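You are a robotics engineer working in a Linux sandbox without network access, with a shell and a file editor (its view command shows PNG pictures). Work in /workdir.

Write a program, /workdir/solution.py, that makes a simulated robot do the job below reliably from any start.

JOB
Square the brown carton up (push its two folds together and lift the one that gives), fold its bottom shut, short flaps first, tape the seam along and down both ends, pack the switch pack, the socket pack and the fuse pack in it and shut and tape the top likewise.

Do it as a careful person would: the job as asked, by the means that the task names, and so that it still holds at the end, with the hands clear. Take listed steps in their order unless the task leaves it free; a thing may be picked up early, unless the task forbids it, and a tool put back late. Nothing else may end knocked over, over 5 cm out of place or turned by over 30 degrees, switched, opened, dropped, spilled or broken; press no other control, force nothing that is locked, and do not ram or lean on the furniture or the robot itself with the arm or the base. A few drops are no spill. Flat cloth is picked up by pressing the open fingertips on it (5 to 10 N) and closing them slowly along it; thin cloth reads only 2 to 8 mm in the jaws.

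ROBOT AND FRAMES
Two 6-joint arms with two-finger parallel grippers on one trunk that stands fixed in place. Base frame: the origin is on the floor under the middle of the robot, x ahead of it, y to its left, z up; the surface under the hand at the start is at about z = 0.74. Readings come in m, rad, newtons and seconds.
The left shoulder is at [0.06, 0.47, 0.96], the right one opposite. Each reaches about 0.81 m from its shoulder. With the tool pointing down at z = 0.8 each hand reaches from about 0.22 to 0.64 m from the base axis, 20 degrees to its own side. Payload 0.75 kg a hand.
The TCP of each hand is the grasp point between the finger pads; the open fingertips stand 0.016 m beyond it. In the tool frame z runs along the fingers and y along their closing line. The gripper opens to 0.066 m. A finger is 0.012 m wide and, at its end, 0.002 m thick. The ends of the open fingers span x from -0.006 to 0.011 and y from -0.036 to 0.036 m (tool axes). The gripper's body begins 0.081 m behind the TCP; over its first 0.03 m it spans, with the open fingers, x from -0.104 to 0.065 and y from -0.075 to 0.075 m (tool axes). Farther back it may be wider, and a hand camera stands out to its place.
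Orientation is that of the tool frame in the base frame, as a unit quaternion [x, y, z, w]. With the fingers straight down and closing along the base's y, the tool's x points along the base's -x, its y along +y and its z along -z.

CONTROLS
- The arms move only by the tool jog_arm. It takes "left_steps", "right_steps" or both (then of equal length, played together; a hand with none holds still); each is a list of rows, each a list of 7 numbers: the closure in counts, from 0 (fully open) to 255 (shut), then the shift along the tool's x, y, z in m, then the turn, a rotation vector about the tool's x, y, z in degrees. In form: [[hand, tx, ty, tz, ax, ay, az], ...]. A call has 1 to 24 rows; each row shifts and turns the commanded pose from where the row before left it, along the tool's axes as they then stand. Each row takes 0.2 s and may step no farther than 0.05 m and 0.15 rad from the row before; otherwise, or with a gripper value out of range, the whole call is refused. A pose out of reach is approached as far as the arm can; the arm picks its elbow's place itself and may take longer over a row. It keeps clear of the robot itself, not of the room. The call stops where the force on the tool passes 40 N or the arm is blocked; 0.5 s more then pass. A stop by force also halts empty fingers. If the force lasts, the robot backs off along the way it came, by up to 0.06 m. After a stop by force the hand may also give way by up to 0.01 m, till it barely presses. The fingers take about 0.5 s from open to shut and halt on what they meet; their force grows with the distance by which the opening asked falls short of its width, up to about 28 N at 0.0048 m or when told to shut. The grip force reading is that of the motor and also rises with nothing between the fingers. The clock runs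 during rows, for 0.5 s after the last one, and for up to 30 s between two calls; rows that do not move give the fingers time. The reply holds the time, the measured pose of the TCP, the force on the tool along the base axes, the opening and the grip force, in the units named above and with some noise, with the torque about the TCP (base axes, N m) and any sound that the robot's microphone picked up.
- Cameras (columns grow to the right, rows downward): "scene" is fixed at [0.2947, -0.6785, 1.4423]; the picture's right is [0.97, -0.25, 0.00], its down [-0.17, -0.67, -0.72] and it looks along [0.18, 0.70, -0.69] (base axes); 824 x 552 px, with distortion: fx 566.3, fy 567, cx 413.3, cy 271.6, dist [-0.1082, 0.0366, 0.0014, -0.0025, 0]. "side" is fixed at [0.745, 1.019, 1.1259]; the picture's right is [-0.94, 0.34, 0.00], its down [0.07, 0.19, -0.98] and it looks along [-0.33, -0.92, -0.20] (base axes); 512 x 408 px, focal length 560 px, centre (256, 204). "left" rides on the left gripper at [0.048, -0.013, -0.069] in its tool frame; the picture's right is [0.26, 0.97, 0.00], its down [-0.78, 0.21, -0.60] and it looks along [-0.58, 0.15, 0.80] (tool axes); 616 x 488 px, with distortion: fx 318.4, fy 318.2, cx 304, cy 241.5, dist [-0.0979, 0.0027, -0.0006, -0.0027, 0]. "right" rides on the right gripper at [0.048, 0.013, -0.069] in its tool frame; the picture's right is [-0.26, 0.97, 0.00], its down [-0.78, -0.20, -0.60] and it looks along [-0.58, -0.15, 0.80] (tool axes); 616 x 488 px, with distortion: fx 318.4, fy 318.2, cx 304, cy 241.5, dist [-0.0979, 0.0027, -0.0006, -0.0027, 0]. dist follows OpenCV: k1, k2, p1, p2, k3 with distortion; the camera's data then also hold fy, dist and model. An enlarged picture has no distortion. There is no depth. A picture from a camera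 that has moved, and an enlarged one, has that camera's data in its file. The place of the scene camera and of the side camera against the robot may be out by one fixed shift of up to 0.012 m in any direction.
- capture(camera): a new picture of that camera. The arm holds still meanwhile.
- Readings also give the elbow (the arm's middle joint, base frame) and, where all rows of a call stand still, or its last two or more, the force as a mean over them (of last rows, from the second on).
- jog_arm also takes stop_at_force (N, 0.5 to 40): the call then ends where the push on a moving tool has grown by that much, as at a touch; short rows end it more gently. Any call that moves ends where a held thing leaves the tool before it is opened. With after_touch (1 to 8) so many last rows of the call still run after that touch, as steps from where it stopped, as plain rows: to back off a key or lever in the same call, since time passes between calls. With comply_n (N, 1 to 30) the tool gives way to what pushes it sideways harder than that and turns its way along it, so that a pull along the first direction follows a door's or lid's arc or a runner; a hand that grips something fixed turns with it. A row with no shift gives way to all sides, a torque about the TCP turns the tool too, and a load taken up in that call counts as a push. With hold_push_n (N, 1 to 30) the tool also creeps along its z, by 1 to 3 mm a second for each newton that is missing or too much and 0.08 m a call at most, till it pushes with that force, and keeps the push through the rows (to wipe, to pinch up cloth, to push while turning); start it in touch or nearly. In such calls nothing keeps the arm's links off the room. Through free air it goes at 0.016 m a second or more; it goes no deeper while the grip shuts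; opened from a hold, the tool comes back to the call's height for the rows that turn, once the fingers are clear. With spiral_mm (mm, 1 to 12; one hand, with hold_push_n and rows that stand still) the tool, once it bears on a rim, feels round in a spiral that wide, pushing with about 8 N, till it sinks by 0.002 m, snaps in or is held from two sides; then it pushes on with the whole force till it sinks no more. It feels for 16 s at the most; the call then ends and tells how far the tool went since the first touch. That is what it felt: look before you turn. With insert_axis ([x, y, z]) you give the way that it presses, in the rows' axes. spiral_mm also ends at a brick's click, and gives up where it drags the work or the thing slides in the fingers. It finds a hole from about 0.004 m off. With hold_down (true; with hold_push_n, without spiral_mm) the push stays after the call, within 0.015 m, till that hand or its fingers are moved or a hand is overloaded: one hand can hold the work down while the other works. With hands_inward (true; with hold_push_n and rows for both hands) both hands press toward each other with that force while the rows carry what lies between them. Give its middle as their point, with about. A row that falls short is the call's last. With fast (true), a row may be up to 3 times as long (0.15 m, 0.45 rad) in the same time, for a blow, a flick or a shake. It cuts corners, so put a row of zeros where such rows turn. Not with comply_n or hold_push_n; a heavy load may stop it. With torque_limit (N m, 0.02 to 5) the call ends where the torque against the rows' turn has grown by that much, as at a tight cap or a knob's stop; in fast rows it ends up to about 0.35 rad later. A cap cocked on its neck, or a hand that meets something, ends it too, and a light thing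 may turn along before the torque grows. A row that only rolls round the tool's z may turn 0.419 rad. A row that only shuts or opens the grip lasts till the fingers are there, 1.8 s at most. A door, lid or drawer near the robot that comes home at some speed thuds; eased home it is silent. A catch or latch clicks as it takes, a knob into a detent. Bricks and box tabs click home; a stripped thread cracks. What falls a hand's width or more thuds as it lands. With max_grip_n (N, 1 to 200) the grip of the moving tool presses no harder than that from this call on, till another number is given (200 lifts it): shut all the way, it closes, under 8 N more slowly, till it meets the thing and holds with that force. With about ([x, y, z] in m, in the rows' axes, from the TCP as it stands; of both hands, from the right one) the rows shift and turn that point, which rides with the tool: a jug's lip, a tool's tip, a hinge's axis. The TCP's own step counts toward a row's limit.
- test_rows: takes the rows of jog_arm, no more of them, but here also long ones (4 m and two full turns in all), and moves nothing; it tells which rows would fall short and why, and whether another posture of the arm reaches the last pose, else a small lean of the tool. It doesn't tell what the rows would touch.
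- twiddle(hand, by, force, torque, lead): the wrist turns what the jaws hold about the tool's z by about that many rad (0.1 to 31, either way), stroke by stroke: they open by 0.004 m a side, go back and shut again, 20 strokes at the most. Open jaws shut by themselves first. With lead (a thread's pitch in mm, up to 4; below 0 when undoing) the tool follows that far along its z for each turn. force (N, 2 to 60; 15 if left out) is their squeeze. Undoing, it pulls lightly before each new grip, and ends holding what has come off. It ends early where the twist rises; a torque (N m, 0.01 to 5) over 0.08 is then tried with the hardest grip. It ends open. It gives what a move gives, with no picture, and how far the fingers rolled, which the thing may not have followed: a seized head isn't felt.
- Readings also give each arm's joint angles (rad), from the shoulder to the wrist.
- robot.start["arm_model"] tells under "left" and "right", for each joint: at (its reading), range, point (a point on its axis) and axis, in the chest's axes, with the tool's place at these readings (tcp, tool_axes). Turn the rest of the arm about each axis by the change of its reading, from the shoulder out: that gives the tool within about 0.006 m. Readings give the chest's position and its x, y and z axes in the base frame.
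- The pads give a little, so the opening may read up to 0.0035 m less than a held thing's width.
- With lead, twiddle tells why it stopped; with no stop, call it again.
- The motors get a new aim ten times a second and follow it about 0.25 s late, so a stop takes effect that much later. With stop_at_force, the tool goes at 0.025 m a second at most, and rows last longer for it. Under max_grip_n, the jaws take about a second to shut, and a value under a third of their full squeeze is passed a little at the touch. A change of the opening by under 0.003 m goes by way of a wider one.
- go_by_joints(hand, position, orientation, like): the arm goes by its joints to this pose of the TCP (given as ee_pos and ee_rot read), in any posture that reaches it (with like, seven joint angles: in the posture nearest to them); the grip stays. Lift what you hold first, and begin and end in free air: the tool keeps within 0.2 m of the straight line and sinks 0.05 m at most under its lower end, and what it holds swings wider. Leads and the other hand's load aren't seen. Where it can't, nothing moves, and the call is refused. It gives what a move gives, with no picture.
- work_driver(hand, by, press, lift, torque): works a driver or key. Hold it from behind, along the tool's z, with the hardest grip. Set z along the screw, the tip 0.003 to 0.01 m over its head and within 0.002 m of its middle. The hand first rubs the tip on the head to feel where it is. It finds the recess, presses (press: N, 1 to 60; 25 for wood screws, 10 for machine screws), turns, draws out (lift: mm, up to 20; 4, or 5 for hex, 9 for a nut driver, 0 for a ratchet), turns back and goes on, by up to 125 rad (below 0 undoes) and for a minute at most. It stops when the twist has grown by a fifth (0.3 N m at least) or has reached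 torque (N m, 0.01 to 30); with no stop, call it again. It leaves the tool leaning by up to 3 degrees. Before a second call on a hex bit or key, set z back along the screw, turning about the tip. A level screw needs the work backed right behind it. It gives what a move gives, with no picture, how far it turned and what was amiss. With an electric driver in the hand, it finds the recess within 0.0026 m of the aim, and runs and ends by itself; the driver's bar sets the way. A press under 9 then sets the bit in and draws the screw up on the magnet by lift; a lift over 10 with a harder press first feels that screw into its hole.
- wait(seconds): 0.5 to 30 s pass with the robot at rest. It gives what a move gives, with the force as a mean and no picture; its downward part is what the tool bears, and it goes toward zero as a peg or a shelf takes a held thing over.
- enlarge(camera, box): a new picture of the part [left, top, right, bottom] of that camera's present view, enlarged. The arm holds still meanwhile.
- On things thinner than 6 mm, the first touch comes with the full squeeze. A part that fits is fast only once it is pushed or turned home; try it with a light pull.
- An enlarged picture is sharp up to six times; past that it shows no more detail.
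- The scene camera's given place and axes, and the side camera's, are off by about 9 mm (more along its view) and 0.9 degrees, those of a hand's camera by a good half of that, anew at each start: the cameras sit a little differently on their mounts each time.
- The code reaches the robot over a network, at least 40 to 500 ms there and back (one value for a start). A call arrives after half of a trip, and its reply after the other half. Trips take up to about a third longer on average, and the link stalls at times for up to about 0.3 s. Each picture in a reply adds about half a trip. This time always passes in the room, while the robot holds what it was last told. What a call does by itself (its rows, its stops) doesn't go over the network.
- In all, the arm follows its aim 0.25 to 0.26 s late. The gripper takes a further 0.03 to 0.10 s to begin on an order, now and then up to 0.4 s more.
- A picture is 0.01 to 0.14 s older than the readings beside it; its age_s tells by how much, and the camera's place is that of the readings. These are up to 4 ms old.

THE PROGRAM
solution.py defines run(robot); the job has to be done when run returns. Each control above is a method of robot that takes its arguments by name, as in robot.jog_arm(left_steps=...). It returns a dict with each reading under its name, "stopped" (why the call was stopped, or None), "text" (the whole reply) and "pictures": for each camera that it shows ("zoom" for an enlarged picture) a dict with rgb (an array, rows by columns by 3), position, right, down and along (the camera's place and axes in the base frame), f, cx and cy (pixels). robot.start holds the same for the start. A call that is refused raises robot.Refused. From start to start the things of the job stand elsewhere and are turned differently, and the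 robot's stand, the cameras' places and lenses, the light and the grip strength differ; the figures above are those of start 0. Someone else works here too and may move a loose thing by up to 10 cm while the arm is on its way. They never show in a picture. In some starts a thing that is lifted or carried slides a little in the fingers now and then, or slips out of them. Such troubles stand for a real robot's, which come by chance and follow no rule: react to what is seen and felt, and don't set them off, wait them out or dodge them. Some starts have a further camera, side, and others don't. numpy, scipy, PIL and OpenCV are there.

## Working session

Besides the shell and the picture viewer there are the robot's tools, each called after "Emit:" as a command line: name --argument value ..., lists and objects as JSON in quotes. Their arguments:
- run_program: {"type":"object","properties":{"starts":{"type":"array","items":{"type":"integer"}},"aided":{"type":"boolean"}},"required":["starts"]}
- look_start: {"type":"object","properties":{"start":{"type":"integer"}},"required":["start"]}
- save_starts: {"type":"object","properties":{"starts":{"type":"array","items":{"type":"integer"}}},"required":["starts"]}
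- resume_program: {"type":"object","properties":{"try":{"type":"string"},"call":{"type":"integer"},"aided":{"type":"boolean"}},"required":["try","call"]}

Start 0 reads:
time: 0.0
left_ee_pos: [0.3167, 0.1588, 1.0319]
left_ee_rot: [0.002, 1.0, 0.009, -0.007]
left_contact_force: [0.0, 1.4, 0.4]
left_ft_torque: [-0.02, -0.04, -0.02]
left_grip_width: 0.0659
left_finger_force: 0.1
left_joint angles: [0.881, 0.166, 0.0, 1.454, 0.0, 1.545, 0.878]
left_elbow: [0.1283, 0.3871, 1.2455]
right_ee_pos: [0.2706, -0.1007, 1.0663]
right_ee_rot: [-0.003, 1.0, -0.008, -0.004]
right_contact_force: [0.3, 0.3, 0.1]
right_ft_torque: [0.01, -0.01, 0.01]
right_grip_width: 0.0661
right_finger_force: 0.2
right_joint angles: [1.052, 0.244, 0.0, 1.229, 0.0, 1.688, 1.045]
right_elbow: [0.1229, -0.3584, 1.2373]
chest position: [0.0001, 0.0001, 0.96]
chest axes: [[1.0, 0.0, 0.0], [0.0, 1.0, 0.0], [0.0, 0.0, 1.0]]
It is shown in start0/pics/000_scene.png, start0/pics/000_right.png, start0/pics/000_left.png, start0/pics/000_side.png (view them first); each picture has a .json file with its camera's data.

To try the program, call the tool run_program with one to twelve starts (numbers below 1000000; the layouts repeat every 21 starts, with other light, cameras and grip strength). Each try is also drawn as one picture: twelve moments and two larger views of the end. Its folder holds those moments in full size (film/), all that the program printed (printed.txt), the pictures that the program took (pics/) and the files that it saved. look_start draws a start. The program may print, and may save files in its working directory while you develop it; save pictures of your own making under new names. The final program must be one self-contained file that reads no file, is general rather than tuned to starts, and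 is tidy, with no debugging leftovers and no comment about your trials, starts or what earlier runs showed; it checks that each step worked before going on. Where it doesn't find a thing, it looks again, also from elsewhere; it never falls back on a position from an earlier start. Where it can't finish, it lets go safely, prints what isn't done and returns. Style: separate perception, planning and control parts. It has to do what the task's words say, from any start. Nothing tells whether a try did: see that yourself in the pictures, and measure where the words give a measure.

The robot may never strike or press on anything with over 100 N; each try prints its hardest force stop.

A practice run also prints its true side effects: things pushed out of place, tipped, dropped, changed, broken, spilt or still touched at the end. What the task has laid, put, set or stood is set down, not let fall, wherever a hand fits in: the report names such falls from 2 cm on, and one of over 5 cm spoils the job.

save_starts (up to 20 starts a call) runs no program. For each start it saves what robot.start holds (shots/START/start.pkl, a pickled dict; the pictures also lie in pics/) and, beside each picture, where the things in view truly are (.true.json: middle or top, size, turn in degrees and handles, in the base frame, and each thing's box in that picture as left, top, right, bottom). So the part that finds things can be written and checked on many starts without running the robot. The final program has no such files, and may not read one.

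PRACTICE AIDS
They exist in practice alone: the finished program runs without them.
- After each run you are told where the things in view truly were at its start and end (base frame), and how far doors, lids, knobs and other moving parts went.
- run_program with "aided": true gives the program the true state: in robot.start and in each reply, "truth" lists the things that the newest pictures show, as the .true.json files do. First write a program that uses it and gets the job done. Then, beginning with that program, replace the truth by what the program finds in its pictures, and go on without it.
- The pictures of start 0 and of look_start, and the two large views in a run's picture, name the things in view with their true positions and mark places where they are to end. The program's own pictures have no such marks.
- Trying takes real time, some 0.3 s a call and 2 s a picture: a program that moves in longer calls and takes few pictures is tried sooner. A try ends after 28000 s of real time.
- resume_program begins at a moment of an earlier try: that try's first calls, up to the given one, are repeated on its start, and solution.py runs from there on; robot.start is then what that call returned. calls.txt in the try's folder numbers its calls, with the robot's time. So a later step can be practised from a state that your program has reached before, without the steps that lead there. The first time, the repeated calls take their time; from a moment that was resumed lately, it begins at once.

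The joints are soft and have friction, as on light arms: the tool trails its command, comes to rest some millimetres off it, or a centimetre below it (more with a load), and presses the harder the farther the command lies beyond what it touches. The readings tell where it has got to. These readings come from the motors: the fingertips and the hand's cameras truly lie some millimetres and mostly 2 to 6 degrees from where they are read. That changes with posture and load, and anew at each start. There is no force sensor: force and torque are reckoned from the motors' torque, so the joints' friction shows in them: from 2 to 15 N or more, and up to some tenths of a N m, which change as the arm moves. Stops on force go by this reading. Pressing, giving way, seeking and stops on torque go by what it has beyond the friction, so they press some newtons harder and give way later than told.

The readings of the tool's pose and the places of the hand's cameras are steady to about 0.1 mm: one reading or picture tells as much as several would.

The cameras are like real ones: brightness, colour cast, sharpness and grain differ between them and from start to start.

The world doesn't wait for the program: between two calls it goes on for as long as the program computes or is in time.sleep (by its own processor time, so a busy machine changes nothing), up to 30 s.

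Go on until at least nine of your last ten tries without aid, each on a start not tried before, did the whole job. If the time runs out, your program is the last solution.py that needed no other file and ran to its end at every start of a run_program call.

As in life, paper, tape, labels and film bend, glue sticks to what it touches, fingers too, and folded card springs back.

```bash
cd /workdir; ls -laR . | head -50; cat start0/pics/*.json; nproc; free -g; python3 -c "import numpy, scipy, cv2, PIL; print(numpy.__version__, scipy.__version__, cv2.__version__, PIL.__version__)"
```

```text
.:
total 16
drwxr-xr-x  4 agent agent 4096 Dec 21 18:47 .
drwxr-xr-x 22 root  root  4096 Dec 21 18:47 ..
drwxr-xr-x  2 agent agent 4096 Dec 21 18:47 pics
drwxr-xr-x  3 agent agent 4096 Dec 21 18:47 start0

./pics:
total 8
drwxr-xr-x 2 agent agent 4096 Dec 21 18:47 .
drwxr-xr-x 4 agent agent 4096 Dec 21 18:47 ..

./start0:
total 12
drwxr-xr-x 3 agent agent 4096 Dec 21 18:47 .
drwxr-xr-x 4 agent agent 4096 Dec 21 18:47 ..
drwxr-xr-x 2 agent agent 4096 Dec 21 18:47 pics

./start0/pics:
total 1668
drwxr-xr-x 2 agent agent   4096 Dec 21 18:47 .
drwxr-xr-x 3 agent agent   4096 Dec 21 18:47 ..
-rw-r--r-- 1 agent agent    275 Jan  1  1970 000_left.json
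-rw-r--r-- 1 agent agent 365618 Jan  1  1970 000_left.png
-rw-r--r-- 1 agent agent    280 Jan  1  1970 000_right.json
-rw-r--r-- 1 agent agent 389725 Jan  1  1970 000_right.png
-rw-r--r-- 1 agent agent    277 Jan  1  1970 000_scene.json
-rw-r--r-- 1 agent agent 589526 Jan  1  1970 000_scene.png
-rw-r--r-- 1 agent agent    194 Jan  1  1970 000_side.json
-rw-r--r-- 1 agent agent 331058 Jan  1  1970 000_side.png
{"position": [0.2708, 0.143, 1.1017], "right": [-0.2519, 0.9676, 0.019], "down": [0.7843, 0.1925, 0.5897], "along": [0.5669, 0.1634, -0.8074], "f": 318.4, "cx": 304.0, "cy": 241.5, "fy": 318.2, "dist": [-0.0979, 0.0027, -0.0006, -0.0027, 0], "model": "radial", "age_s": 0.04}{"position": [0.2235, -0.088, 1.1347], "right": [0.2512, 0.9678, -0.0188], "down": [0.7814, -0.1914, 0.5939], "along": [0.5712, -0.1638, -0.8042], "f": 318.4, "cx": 304.0, "cy": 241.5, "fy": 318.2, "dist": [-0.0979, 0.0027, -0.0006, -0.0027, 0], "model": "radial", "age_s": 0.044}{"position": [0.2947, -0.6785, 1.4423], "right": [0.9695, -0.2451, 0.0], "down": [-0.1694, -0.6699, -0.7229], "along": [0.1772, 0.7008, -0.691], "f": 566.3, "cx": 413.3, "cy": 271.6, "fy": 567.0, "dist": [-0.1082, 0.0366, 0.0014, -0.0025, 0], "model": "radial", "age_s": 0.029}{"position": [0.745, 1.019, 1.1259], "right": [-0.9411, 0.3382, 0.0], "down": [0.0674, 0.1874, -0.98], "along": [-0.3314, -0.9222, -0.1992], "f": 560.5, "cx": 256.0, "cy": 204.0, "age_s": 0.026}2
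               total        used        free      shared  buff/cache   available
Mem:               3           0           3           0           0           3
Swap:              0           0           0
2.3.5 1.16.1 4.12.0 12.3.0
```

View /workdir/start0/pics/000_scene.png

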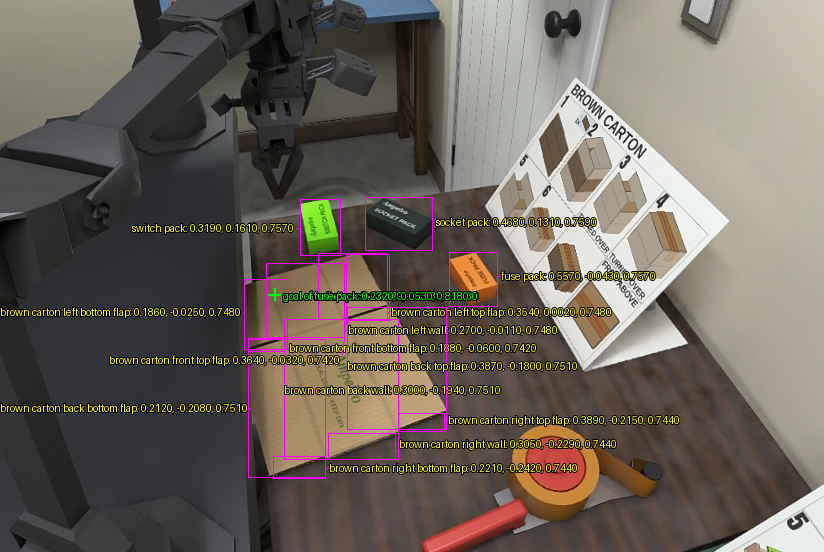

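View /workdir/start0/pics/000_right.png

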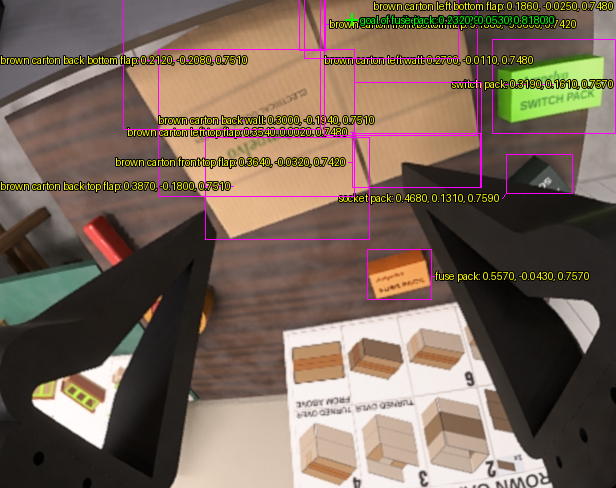

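View /workdir/start0/pics/000_left.png

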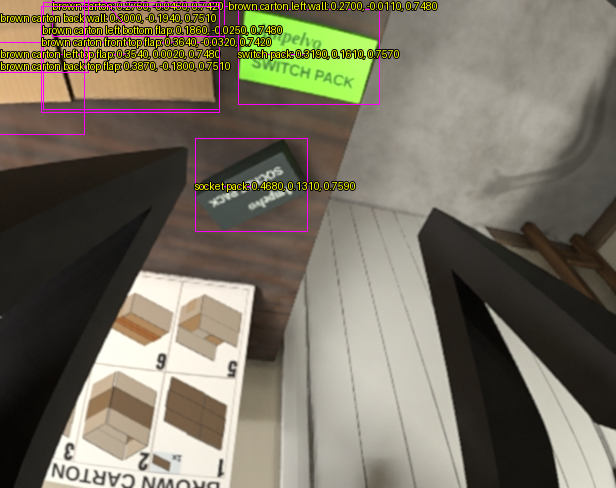

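View /workdir/start0/pics/000_side.png

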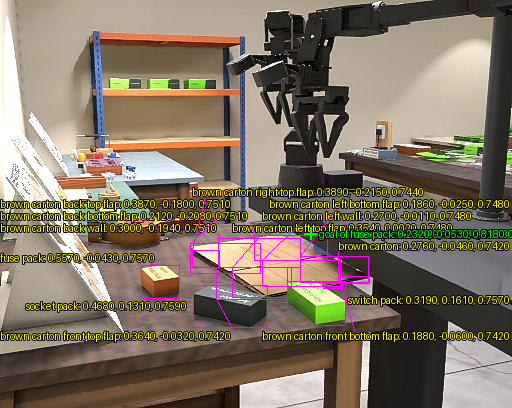

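Emit:
save_starts --starts '[0,1,2,3,4,5,6,7,8,9,10,11,12,13,14,15,16,17,18,19]'

```text
shots/0: start.pkl, pics/000_scene.true.json, pics/000_right.true.json, pics/000_left.true.json, pics/000_side.true.json
shots/1: start.pkl, pics/000_scene.true.json, pics/000_right.true.json, pics/000_left.true.json, pics/000_side.true.json
shots/2: start.pkl, pics/000_scene.true.json, pics/000_right.true.json, pics/000_left.true.json, pics/000_side.true.json
shots/3: start.pkl, pics/000_scene.true.json, pics/000_right.true.json, pics/000_left.true.json, pics/000_side.true.json
shots/4: start.pkl, pics/000_scene.true.json, pics/000_right.true.json, pics/000_left.true.json, pics/000_side.true.json
shots/5: start.pkl, pics/000_scene.true.json, pics/000_right.true.json, pics/000_left.true.json, pics/000_side.true.json
shots/6: start.pkl, pics/000_scene.true.json, pics/000_right.true.json, pics/000_left.true.json, pics/000_side.true.json
shots/7: start.pkl, pics/000_scene.true.json, pics/000_right.true.json, pics/000_left.true.json, pics/000_side.true.json
shots/8: start.pkl, pics/000_scene.true.json, pics/000_right.true.json, pics/000_left.true.json, pics/000_side.true.json
shots/9: start.pkl, pics/000_scene.true.json, pics/000_right.true.json, pics/000_left.true.json, pics/000_side.true.json
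shots/10: start.pkl, pics/000_scene.true.json, pics/000_right.true.json, pics/000_left.true.json, pics/000_side.true.json
shots/11: start.pkl, pics/000_scene.true.json, pics/000_right.true.json, pics/000_left.true.json, pics/000_side.true.json
shots/12: start.pkl, pics/000_scene.true.json, pics/000_right.true.json, pics/000_left.true.json, pics/000_side.true.json
shots/13: start.pkl, pics/000_scene.true.json, pics/000_right.true.json, pics/000_left.true.json, pics/000_side.true.json
shots/14: start.pkl, pics/000_scene.true.json, pics/000_right.true.json, pics/000_left.true.json, pics/000_side.true.json
shots/15: start.pkl, pics/000_scene.true.json, pics/000_right.true.json, pics/000_left.true.json, pics/000_side.true.json
shots/16: start.pkl, pics/000_scene.true.json, pics/000_right.true.json, pics/000_left.true.json, pics/000_side.true.json
shots/17: start.pkl, pics/000_scene.true.json, pics/000_right.true.json, pics/000_left.true.json, pics/000_side.true.json
shots/18: start.pkl, pics/000_scene.true.json, pics/000_right.true.json, pics/000_left.true.json, pics/000_side.true.json
shots/19: start.pkl, pics/000_scene.true.json, pics/000_right.true.json, pics/000_left.true.json, pics/000_side.true.json
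```

```bash
cd /workdir; ls -R shots | head -40; ls pics | head; cat shots/0/*scene*.true.json 2>/dev/null || find . -name "*.true.json" | head
```

```text
shots:
0
1
10
11
12
13
14
15
16
17
18
19
2
3
4
5
6
7
8
9

shots/0:
pics
start.pkl

shots/0/pics:
000_left.json
000_left.png
000_left.true.json
000_right.json
000_right.png
000_right.true.json
000_scene.json
000_scene.png
000_scene.true.json
000_side.json
000_side.png
000_side.true.json

./shots/3/pics/000_side.true.json
./shots/3/pics/000_scene.true.json
./shots/3/pics/000_right.true.json
./shots/3/pics/000_left.true.json
./shots/8/pics/000_side.true.json
./shots/8/pics/000_scene.true.json
./shots/8/pics/000_right.true.json
./shots/8/pics/000_left.true.json
./shots/5/pics/000_side.true.json
./shots/5/pics/000_scene.true.json
```

```bash
cd /workdir; python3 -c "
import json,pickle
d=json.load(open('shots/0/pics/000_scene.true.json'))
print(type(d))
for x in (d if isinstance(d,list) else d.items()): print(x)
s=pickle.load(open('shots/0/start.pkl','rb'))
for k,v in s.items():
    if k!='pictures': print(k,':',v)
print({k:list(v.keys()) for k,v in s['pictures'].items()})
"
```

```text
<class 'dict'>
('time_s', 0.0)
('things', [{'name': 'brown carton', 'centre': [0.276, -0.046, 0.742], 'size': [0.22, 0.101, 0.004], 'yaw': -81.0, 'tilt': 0, 'foot_top_z': [0.74, 0.743]}, {'name': 'switch pack', 'centre': [0.319, 0.161, 0.757], 'size': [0.115, 0.056, 0.034], 'yaw': 91.0, 'tilt': 0, 'foot_top_z': [0.74, 0.774], 'box': [300, 199, 340, 255]}, {'name': 'brown carton inside', 'top': [0.232, -0.053, 0.818], 'size': [0.208, 0.138], 'yaw': -81.0}, {'name': 'socket pack', 'centre': [0.468, 0.131, 0.759], 'size': [0.115, 0.056, 0.038], 'yaw': -50.0, 'tilt': 0, 'foot_top_z': [0.74, 0.778], 'box': [365, 197, 432, 250]}, {'name': 'fuse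 pack', 'centre': [0.557, -0.043, 0.757], 'size': [0.085, 0.05, 0.034], 'yaw': 97.0, 'tilt': 0, 'foot_top_z': [0.74, 0.774], 'box': [449, 252, 497, 306]}, {'name': 'brown carton left top flap', 'centre': [0.354, 0.002, 0.748], 'handles': [[0.384, 0.007, 0.748]], 'moves': 'turns', 'axis': [-0.16, 0.99, -0.03], 'pivot': [0.317, -0.004, 0.748], 'now': 0.0, 'shut_open': [90.0, 0.0], 'box': [318, 253, 387, 319]}, {'name': 'brown carton back wall', 'centre': [0.3, -0.194, 0.751], 'moves': 'turns', 'axis': [-0.99, -0.16, 0.0], 'pivot': [0.317, -0.302, 0.749], 'now': 178.0, 'shut_open': [90.0, 0.0], 'box': [284, 319, 398, 459]}, {'name': 'brown carton left wall', 'centre': [0.27, -0.011, 0.748], 'moves': 'turns', 'axis': [-0.99, -0.16, 0.0], 'pivot': [0.282, -0.085, 0.749], 'now': 2.0, 'shut_open': [90.0, 0.0], 'box': [266, 263, 344, 337]}, {'name': 'brown carton back bottom flap', 'centre': [0.212, -0.208, 0.751], 'handles': [[0.188, -0.248, 0.751]], 'moves': 'turns', 'axis': [0.16, -0.99, 0.0], 'pivot': [0.25, -0.202, 0.751], 'now': 0.0, 'shut_open': [90.0, 0.0], 'box': [248, 339, 325, 477]}, {'name': 'brown carton front bottom flap', 'centre': [0.188, -0.06, 0.742], 'handles': [[0.153, -0.029, 0.742]], 'moves': 'turns', 'axis': [-0.16, 0.99, 0.0], 'pivot': [0.226, -0.054, 0.742], 'now': 0.0, 'shut_open': [90.0, 0.0], 'box': [248, 338, 285, 351]}, {'name': 'brown carton left bottom flap', 'centre': [0.186, -0.025, 0.748], 'handles': [[0.161, -0.053, 0.749]], 'moves': 'turns', 'axis': [0.16, -0.99, 0.03], 'pivot': [0.224, -0.019, 0.748], 'now': 0.0, 'shut_open': [90.0, 0.0], 'box': [244, 279, 287, 349]}, {'name': 'brown carton back top flap', 'centre': [0.387, -0.18, 0.751], 'handles': [[0.417, -0.175, 0.751]], 'moves': 'turns', 'axis': [-0.16, 0.99, 0.0], 'pivot': [0.35, -0.186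, 0.751], 'now': 0.0, 'shut_open': [90.0, 0.0], 'box': [347, 307, 446, 429]}, {'name': 'brown carton front top flap', 'centre': [0.364, -0.032, 0.742], 'handles': [[0.393, -0.027, 0.742]], 'moves': 'turns', 'axis': [0.16, -0.99, 0.0], 'pivot': [0.326, -0.038, 0.742], 'now': 0.0, 'shut_open': [90.0, 0.0], 'box': [346, 254, 389, 320]}, {'name': 'brown carton right wall', 'centre': [0.305, -0.229, 0.744], 'moves': 'turns', 'axis': [-0.99, -0.16, 0.0], 'pivot': [0.293, -0.154, 0.743], 'now': 2.0, 'shut_open': [90.0, 0.0], 'box': [328, 433, 395, 459]}, {'name': 'brown carton right bottom flap', 'centre': [0.221, -0.242, 0.744], 'handles': [[0.188, -0.223, 0.744]], 'moves': 'turns', 'axis': [-0.16, 0.99, -0.03], 'pivot': [0.259, -0.236, 0.744], 'now': -0.0, 'shut_open': [90.0, 0.0], 'box': [273, 456, 325, 478]}, {'name': 'brown carton right top flap', 'centre': [0.389, -0.215, 0.744], 'handles': [[0.418, -0.21, 0.744]], 'moves': 'turns', 'axis': [0.16, -0.99, 0.03], 'pivot': [0.351, -0.221, 0.744], 'now': -0.0, 'shut_open': [90.0, 0.0], 'box': [398, 413, 444, 431]}])
stopped : None
text : time: 0.0
left_ee_pos: [0.3167, 0.1588, 1.0319]
left_ee_rot: [0.002, 1.0, 0.009, -0.007]
left_contact_force: [0.0, 1.4, 0.4]
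left_ft_torque: [-0.02, -0.04, -0.02]
left_grip_width: 0.0659
left_finger_force: 0.1
left_joint angles: [0.881, 0.166, 0.0, 1.454, 0.0, 1.545, 0.878]
left_elbow: [0.1283, 0.3871, 1.2455]
right_ee_pos: [0.2706, -0.1007, 1.0663]
right_ee_rot: [-0.003, 1.0, -0.008, -0.004]
right_contact_force: [0.3, 0.3, 0.1]
right_ft_torque: [0.01, -0.01, 0.01]
right_grip_width: 0.0661
right_finger_force: 0.2
right_joint angles: [1.052, 0.244, 0.0, 1.229, 0.0, 1.688, 1.045]
right_elbow: [0.1229, -0.3584, 1.2373]
chest position: [0.0001, 0.0001, 0.96]
chest axes: [[1.0, 0.0, 0.0], [0.0, 1.0, 0.0], [0.0, 0.0, 1.0]]
time : 0.0
left_ee_pos : [0.3167, 0.1588, 1.0319]
left_ee_rot : [0.002, 1.0, 0.009, -0.007]
left_contact_force : [0.0, 1.4, 0.4]
left_ft_torque : [-0.02, -0.04, -0.02]
left_grip_width : 0.0659
left_finger_force : 0.1
left_joint angles : [0.881, 0.166, 0.0, 1.454, 0.0, 1.545, 0.878]
left_elbow : [0.1283, 0.3871, 1.2455]
right_ee_pos : [0.2706, -0.1007, 1.0663]
right_ee_rot : [-0.003, 1.0, -0.008, -0.004]
right_contact_force : [0.3, 0.3, 0.1]
right_ft_torque : [0.01, -0.01, 0.01]
right_grip_width : 0.0661
right_finger_force : 0.2
right_joint angles : [1.052, 0.244, 0.0, 1.229, 0.0, 1.688, 1.045]
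right_elbow : [0.1229, -0.3584, 1.2373]
chest position : [0.0001, 0.0001, 0.96]
chest axes : [[1.0, 0.0, 0.0], [0.0, 1.0, 0.0], [0.0, 0.0, 1.0]]
arm_model : {'left': {'at': [0.88139, 0.16616, 0.0, 1.45351, 0.00052, 1.54444, 0.87773], 'range': [[-3.05433, 3.05433], [-1.81514, 1.22173], [0.0, 0.0], [0.03491, 3.10669], [-3.05433, 3.05433], [-1.8326, 2.19911], [-3.05433, 3.05433]], 'point': [[0.06, 0.47, -0.048], [0.06, 0.47, 0.0], [0.06, 0.47, 0.0], [0.1289, 0.3864, 0.286], [0.256, 0.2322, 0.2762], [0.3195, 0.1552, 0.2714], [0.318, 0.1569, 0.1666]], 'axis': [[0.0, 0.0, -1.0], [0.7717, 0.636, 0.0], [0.0, 0.0, 0.0], [0.7717, 0.636, 0.0], [-0.6353, 0.7707, 0.0488], [0.7716, 0.6361, -0.0005], [0.0146, -0.017, 0.9997]], 'slides': [False, False, False, False, False, False, False], 'tcp': [0.3167, 0.1586, 0.0717], 'tool_axes': [[-0.9999, 0.0029, 0.0139], [0.0031, 0.9999, 0.017], [-0.0139, 0.017, -0.9998]]}, 'right': {'at': [1.05261, 0.24417, 0.0, 1.22871, 0.0, 1.68756, 1.0458], 'range': [[-3.05433, 3.05433], [-1.81514, 1.22173], [0.0, 0.0], [0.03491, 3.10669], [-3.05433, 3.05433], [-1.8326, 2.19911], [-3.05433, 3.05433]], 'point': [[0.06, -0.47, -0.0481], [0.06, -0.47, 0.0], [0.06, -0.47, 0.0], [0.1246, -0.3568, 0.2767], [0.2231, -0.1839, 0.2962], [0.2724, -0.0974, 0.306], [0.2715, -0.0991, 0.2012]], 'axis': [[0.0, 0.0, 1.0], [-0.8687, 0.4953, 0.0], [0.0, 0.0, 0.0], [-0.8687, 0.4953, 0.0], [0.493, 0.8646, 0.0976], [-0.8687, 0.4953, 0.0], [-0.0094, -0.0165, -0.9998]], 'slides': [False, False, False, False, False, False, False], 'tcp': [0.2706, -0.1007, 0.1063], 'tool_axes': [[-0.9999, -0.006, 0.0087], [-0.0062, 0.9998, -0.0165], [-0.0086, -0.0165, -0.9998]]}}
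{'scene': ['position', 'right', 'down', 'along', 'f', 'cx', 'cy', 'fy', 'dist', 'model', 'age_s', 'rgb'], 'right': ['position', 'right', 'down', 'along', 'f', 'cx', 'cy', 'fy', 'dist', 'model', 'age_s', 'rgb'], 'left': ['position', 'right', 'down', 'along', 'f', 'cx', 'cy', 'fy', 'dist', 'model', 'age_s', 'rgb'], 'side': ['position', 'right', 'down', 'along', 'f', 'cx', 'cy', 'age_s', 'rgb']}
```

```bash
cd /workdir; mkdir -p v; python3 -c "
from PIL import Image
for g in range(0,20,6):
    im=Image.new('RGB',(824*2,552*3))
    for i in range(6):
        if g+i<20: im.paste(Image.open(f'shots/{g+i}/pics/000_scene.png'),((i%2)*824,(i//2)*552))
    im.save(f'v/m{g}.png')
"
```

```text
(no output)
```

View /workdir/v/m0.png

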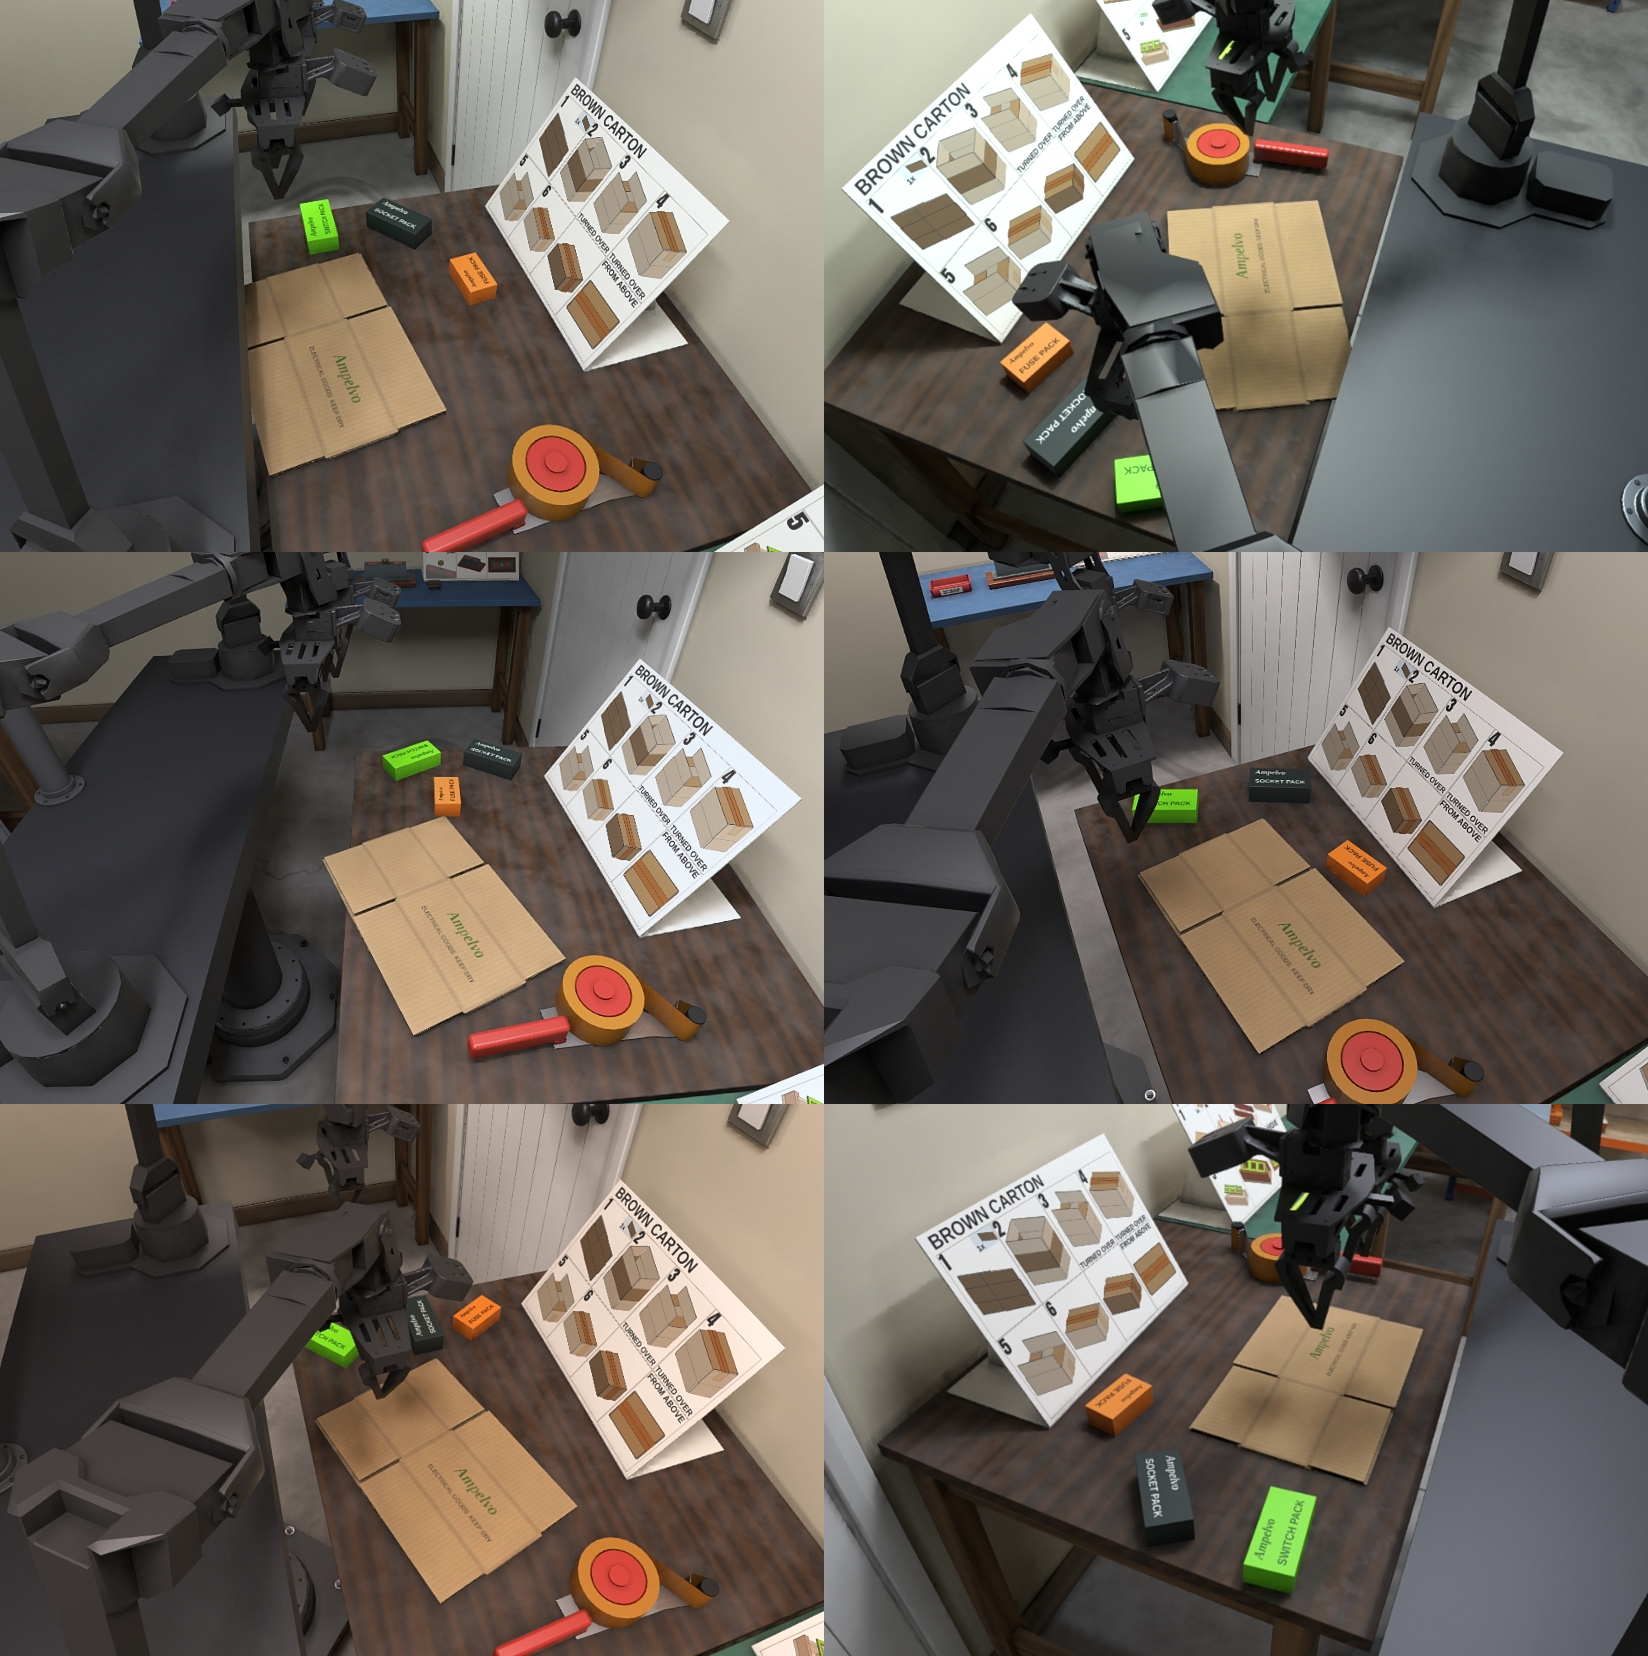

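View /workdir/v/m6.png

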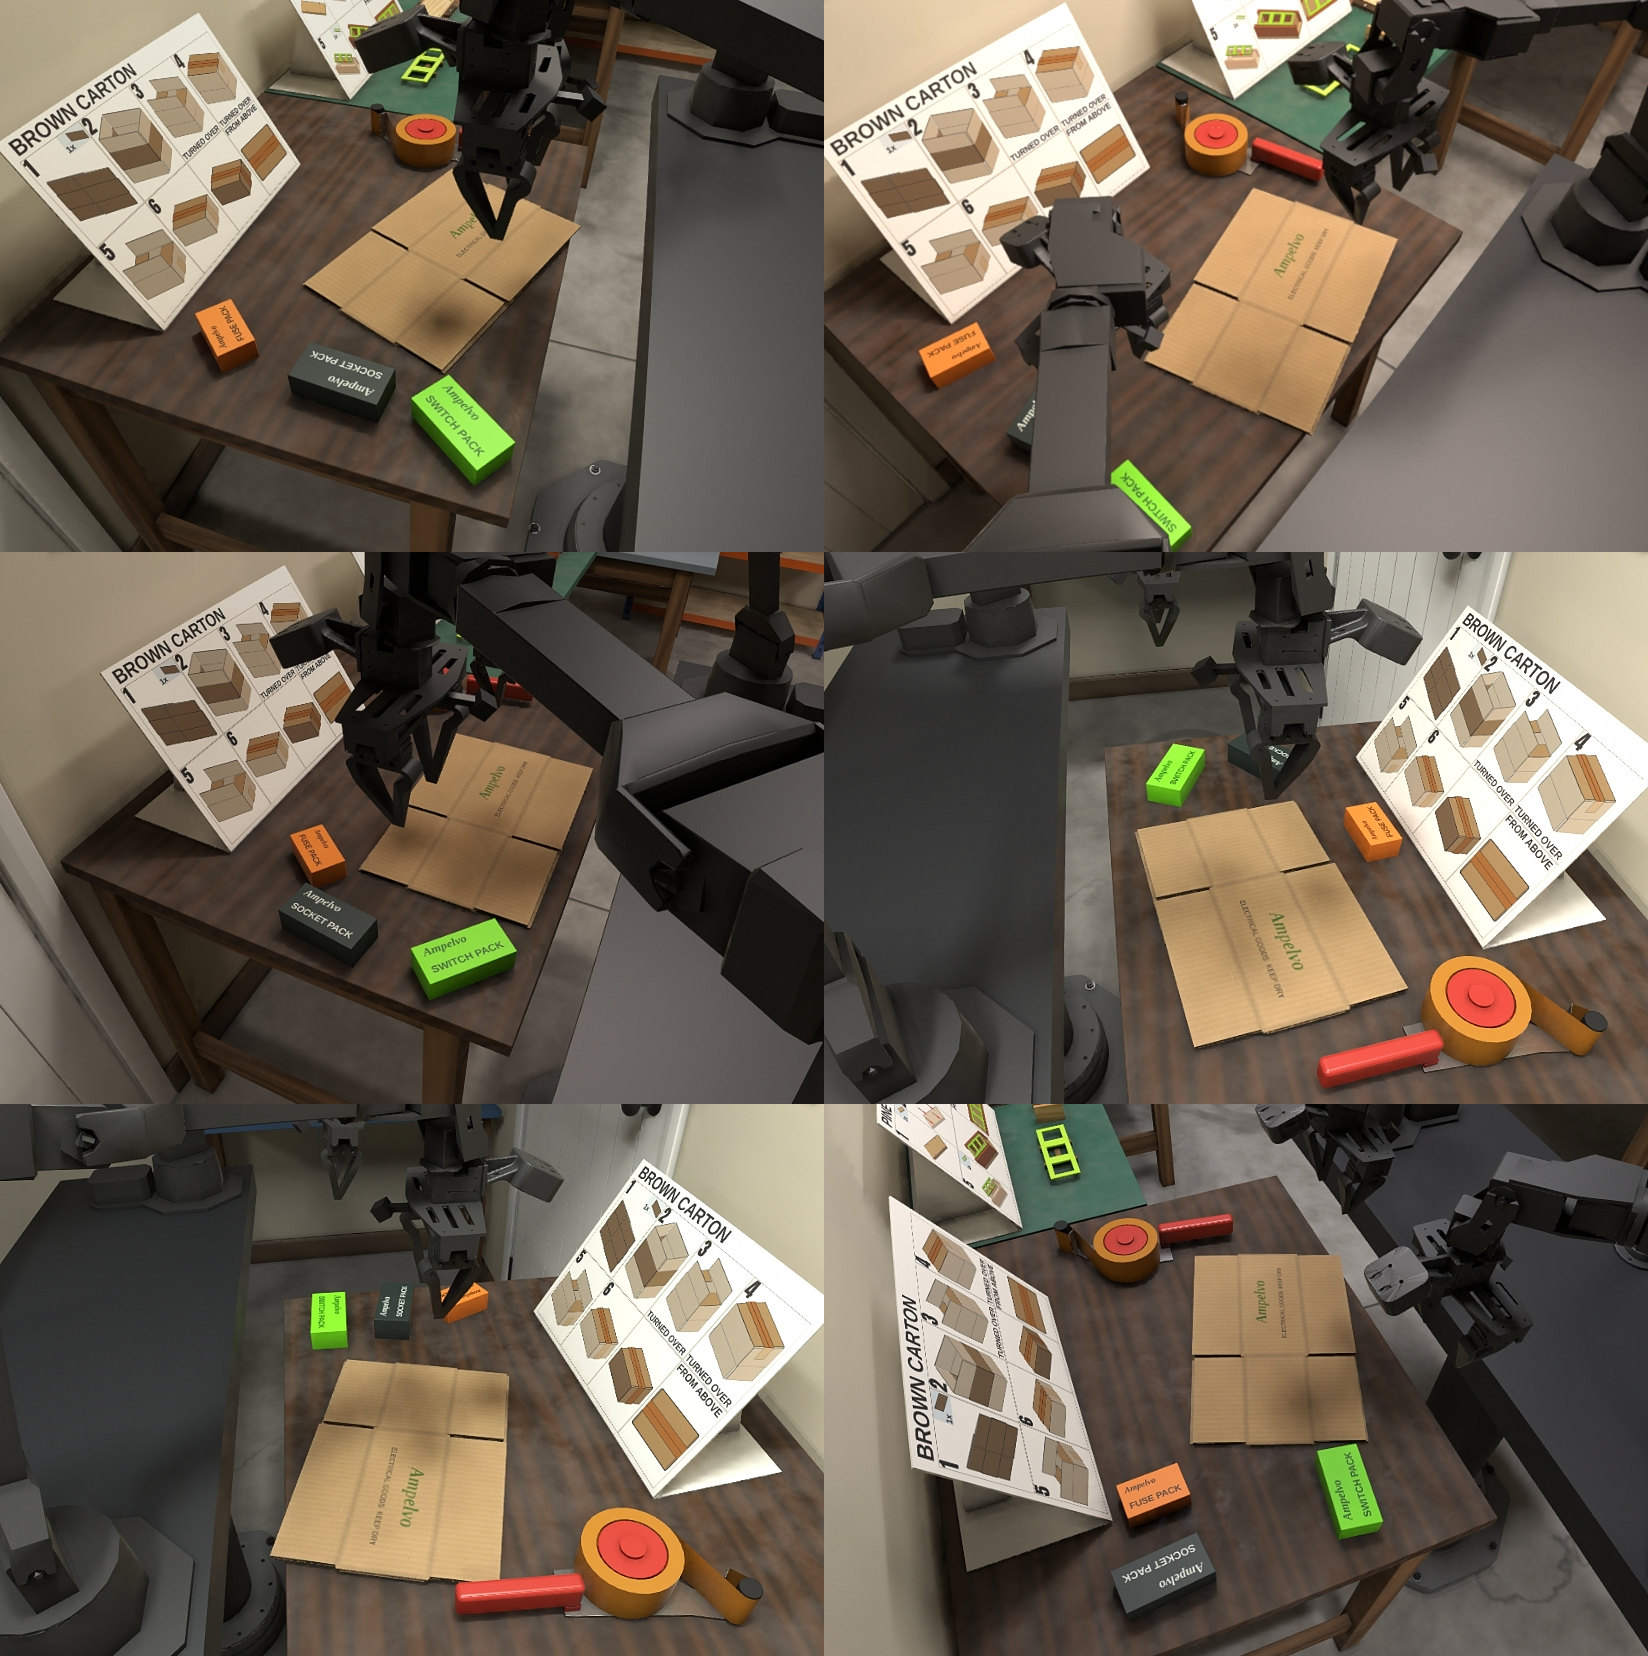

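```bash
cd /workdir; python3 -c "
import json,pickle,glob,numpy as np
for i in range(20):
    T={}
    for f in glob.glob(f'shots/{i}/pics/*.true.json'):
        d=json.load(open(f))
        for t in d['things']: T[t['name']]=t
    s=pickle.load(open(f'shots/{i}/start.pkl','rb'))
    print(i, list(s['pictures']), np.round(s['pictures']['scene']['position'],2), s['chest position'], s['arm_model']['left']['point'][1], s['arm_model']['right']['point'][1])
    print('   ', ' | '.join(f\"{n.replace('brown ','')[:8]} {t.get('centre')} {t.get('yaw')}\" for n,t in T.items() if not ('flap' in n or 'wall' in n or 'inside' in n)))
    if i<3: print([ (n,t['size']) for n,t in T.items() if 'size' in t])
"
```

```text
0 ['scene', 'right', 'left', 'side'] [ 0.29 -0.68  1.44] [0.0001, 0.0001, 0.96] [0.06, 0.47, 0.0] [0.06, -0.47, 0.0]
    carton [0.276, -0.046, 0.742] -81.0 | switch p [0.319, 0.161, 0.757] 91.0 | socket p [0.468, 0.131, 0.759] -50.0 | fuse pac [0.557, -0.043, 0.757] 97.0
[('brown carton', [0.22, 0.101, 0.004]), ('switch pack', [0.115, 0.056, 0.034]), ('brown carton inside', [0.208, 0.138]), ('socket pack', [0.115, 0.056, 0.038]), ('fuse pack', [0.085, 0.05, 0.034])]
1 ['scene', 'right', 'left', 'side'] [0.15 0.36 1.57] [0.0, -0.0, 0.9598] [0.06, 0.47, 0.0] [0.06, -0.47, 0.0]
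    carton [0.306, -0.127, 0.742] -64.0 | switch p [0.352, 0.118, 0.757] 29.0 | socket p [0.492, 0.094, 0.759] 74.0 | fuse pac [0.589, 0.018, 0.757] -109.0 | red tape [0.459, -0.463, 0.769] 8.0
[('brown carton', [0.22, 0.101, 0.004]), ('switch pack', [0.115, 0.056, 0.034]), ('brown carton inside', [0.208, 0.138]), ('socket pack', [0.115, 0.056, 0.038]), ('fuse pack', [0.085, 0.05, 0.034]), ('red tape gun', [0.307, 0.125, 0.058])]
2 ['scene', 'right', 'left', 'side'] [ 0.43 -0.74  1.41] [0.0001, 0.0001, 0.96] [0.06, 0.47, 0.0] [0.06, -0.47, 0.0]
    carton [0.447, -0.16, 0.742] -66.0 | switch p [0.461, 0.164, 0.757] -152.0 | socket p [0.637, 0.156, 0.759] -32.0 | fuse pac [0.525, 0.036, 0.757] 87.0
[('brown carton', [0.22, 0.101, 0.004]), ('switch pack', [0.115, 0.056, 0.034]), ('brown carton inside', [0.208, 0.138]), ('socket pack', [0.115, 0.056, 0.038]), ('fuse pack', [0.085, 0.05, 0.034])]
3 ['scene', 'right', 'left', 'side'] [ 0.21 -0.57  1.45] [-0.0001, 0.0, 0.9601] [0.06, 0.47, 0.0] [0.06, -0.47, 0.0]
    carton [0.441, -0.016, 0.742] -81.0 | switch p [0.394, 0.199, 0.757] -23.0 | socket p [0.609, 0.167, 0.759] -26.0 | fuse pac [0.633, -0.07, 0.757] 108.0 | red tape [0.43, -0.377, 0.769] -2.0
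4 ['scene', 'right', 'left', 'side'] [ 0.25 -0.54  1.5 ] [0.0, -0.0002, 0.96] [0.06, 0.47, 0.0] [0.06, -0.47, 0.0]
    carton [0.404, -0.041, 0.742] -73.0 | switch p [0.312, 0.188, 0.757] -50.0 | socket p [0.485, 0.178, 0.759] 89.0 | fuse pac [0.597, 0.166, 0.757] 28.0
5 ['scene', 'right', 'left', 'side'] [0.18 0.64 1.36] [0.0, -0.0001, 0.96] [0.06, 0.47, 0.0] [0.06, -0.47, 0.0]
    carton [0.375, -0.03, 0.742] -90.0 | switch p [0.316, 0.207, 0.757] -83.0 | socket p [0.467, 0.208, 0.759] 126.0 | fuse pac [0.605, 0.085, 0.757] 81.0
6 ['scene', 'right', 'left', 'side'] [0.29 0.64 1.37] [-0.0, 0.0, 0.9599] [0.06, 0.47, 0.0] [0.06, -0.47, 0.0]
    carton [0.482, 0.026, 0.742] -111.0 | switch p [0.36, 0.249, 0.757] 145.0 | socket p [0.512, 0.232, 0.759] -3.0 | fuse pac [0.684, 0.21, 0.757] -39.0
7 ['scene', 'right', 'left', 'side'] [0.08 0.37 1.58] [-0.0001, -0.0002, 0.96] [0.06, 0.47, 0.0] [0.06, -0.47, 0.0]
    carton [0.371, -0.064, 0.742] -77.0 | switch p [0.32, 0.227, 0.757] -6.0 | socket p [0.502, 0.205, 0.759] -76.0 | fuse pac [0.667, 0.234, 0.757] 73.0
8 ['scene', 'right', 'left', 'side'] [0.2  0.58 1.39] [0.0001, 0.0001, 0.9602] [0.06, 0.47, 0.0] [0.06, -0.47, 0.0]
    carton [0.392, -0.045, 0.742] -90.0 | switch p [0.325, 0.151, 0.757] -132.0 | socket p [0.5, 0.174, 0.759] 172.0 | fuse pac [0.576, 0.073, 0.757] 143.0
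9 ['scene', 'right', 'left', 'side'] [ 0.28 -0.77  1.36] [0.0, 0.0001, 0.9602] [0.06, 0.47, 0.0] [0.06, -0.47, 0.0]
    carton [0.409, -0.151, 0.742] -84.0 | switch p [0.35, 0.055, 0.757] 62.0 | socket p [0.497, 0.069, 0.759] 126.0 | fuse pac [0.611, -0.133, 0.757] 96.0
10 ['scene', 'right', 'left', 'side'] [ 0.31 -0.8   1.35] [-0.0001, 0.0001, 0.96] [0.06, 0.47, 0.0] [0.06, -0.47, 0.0]
    carton [0.418, -0.162, 0.742] -107.0 | switch p [0.312, 0.076, 0.757] -93.0 | socket p [0.423, 0.083, 0.759] 76.0 | fuse pac [0.536, 0.095, 0.757] -155.0
11 ['scene', 'right', 'left', 'side'] [0.67 0.44 1.53] [-0.0002, -0.0001, 0.96] [0.06, 0.47, 0.0] [0.06, -0.47, 0.0]
    carton [0.431, -0.031, 0.742] -110.0 | switch p [0.415, 0.175, 0.757] -99.0 | socket p [0.676, 0.199, 0.759] 5.0 | fuse pac [0.656, 0.091, 0.757] -177.0 | red tape [0.535, -0.358, 0.769] -8.0
12 ['scene', 'right', 'left', 'side'] [0.03 0.4  1.58] [0.0, -0.0, 0.96] [0.06, 0.47, 0.0] [0.06, -0.47, 0.0]
    carton [0.345, 0.039, 0.742] -90.0 | switch p [0.257, 0.225, 0.757] 121.0 | socket p [0.49, 0.264, 0.759] -150.0 | fuse pac [0.582, 0.066, 0.757] 154.0 | red tape [0.509, -0.348, 0.769] 5.0 | carton l [0.774, -0.005, 0.873] -90.0
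13 ['scene', 'right', 'left', 'side'] [ 0.16 -0.64  1.48] [-0.0001, 0.0001, 0.9599] [0.06, 0.47, 0.0] [0.06, -0.47, 0.0]
    carton [0.315, -0.094, 0.742] -74.0 | switch p [0.381, 0.132, 0.757] 96.0 | socket p [0.524, 0.126, 0.759] -124.0 | fuse pac [0.595, -0.111, 0.757] -54.0
14 ['scene', 'right', 'left', 'side'] [0.37 0.51 1.5 ] [0.0001, -0.0, 0.9601] [0.06, 0.47, 0.0] [0.06, -0.47, 0.0]
    carton [0.422, -0.093, 0.742] -86.0 | switch p [0.364, 0.114, 0.757] -40.0 | socket p [0.512, 0.14, 0.759] 134.0 | fuse pac [0.654, 0.108, 0.757] -80.0
15 ['scene', 'right', 'left', 'side'] [-0.18  0.72  2.11] [0.0001, -0.0, 0.96] [0.06, 0.47, 0.0] [0.06, -0.47, 0.0]
    carton [0.373, -0.151, 0.742] -87.0 | switch p [0.343, 0.049, 0.757] -156.0 | socket p [0.6, 0.036, 0.759] 21.0 | fuse pac [0.458, 0.089, 0.757] -103.0 | red tape [0.503, -0.471, 0.769] 12.0
16 ['scene', 'right', 'left', 'side'] [ 0.28 -0.76  1.44] [0.0, 0.0, 0.9602] [0.06, 0.47, 0.0] [0.06, -0.47, 0.0]
    carton [0.307, -0.133, 0.742] -85.0 | switch p [0.241, 0.068, 0.757] 128.0 | socket p [0.392, 0.076, 0.759] -18.0 | fuse pac [0.602, -0.17, 0.757] 92.0 | red tape [0.443, -0.465, 0.769] 16.0
17 ['scene', 'right', 'left', 'side'] [ 0.16 -0.64  1.31] [-0.0001, -0.0001, 0.96] [0.06, 0.47, 0.0] [0.06, -0.47, 0.0]
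    carton [0.357, -0.008, 0.742] -79.0 | switch p [0.311, 0.213, 0.757] -65.0 | socket p [0.501, 0.269, 0.759] 165.0 | fuse pac [0.559, 0.078, 0.757] -102.0 | red tape [0.425, -0.323, 0.769] 2.0
18 ['scene', 'right', 'left', 'side'] [ 0.33 -0.61  1.47] [0.0, 0.0, 0.9601] [0.06, 0.47, 0.0] [0.06, -0.47, 0.0]
    carton [0.402, -0.021, 0.742] -75.0 | switch p [0.401, 0.191, 0.757] 82.0 | socket p [0.656, 0.198, 0.759] 28.0 | fuse pac [0.544, 0.17, 0.757] -80.0
19 ['scene', 'right', 'left', 'side'] [ 0.11 -0.94  1.64] [0.0, 0.0001, 0.9599] [0.06, 0.47, 0.0] [0.06, -0.47, 0.0]
    carton [0.363, -0.089, 0.742] -87.0 | switch p [0.452, 0.159, 0.757] -175.0 | socket p [0.61, 0.132, 0.759] 118.0 | fuse pac [0.63, -0.096, 0.757] 72.0
```

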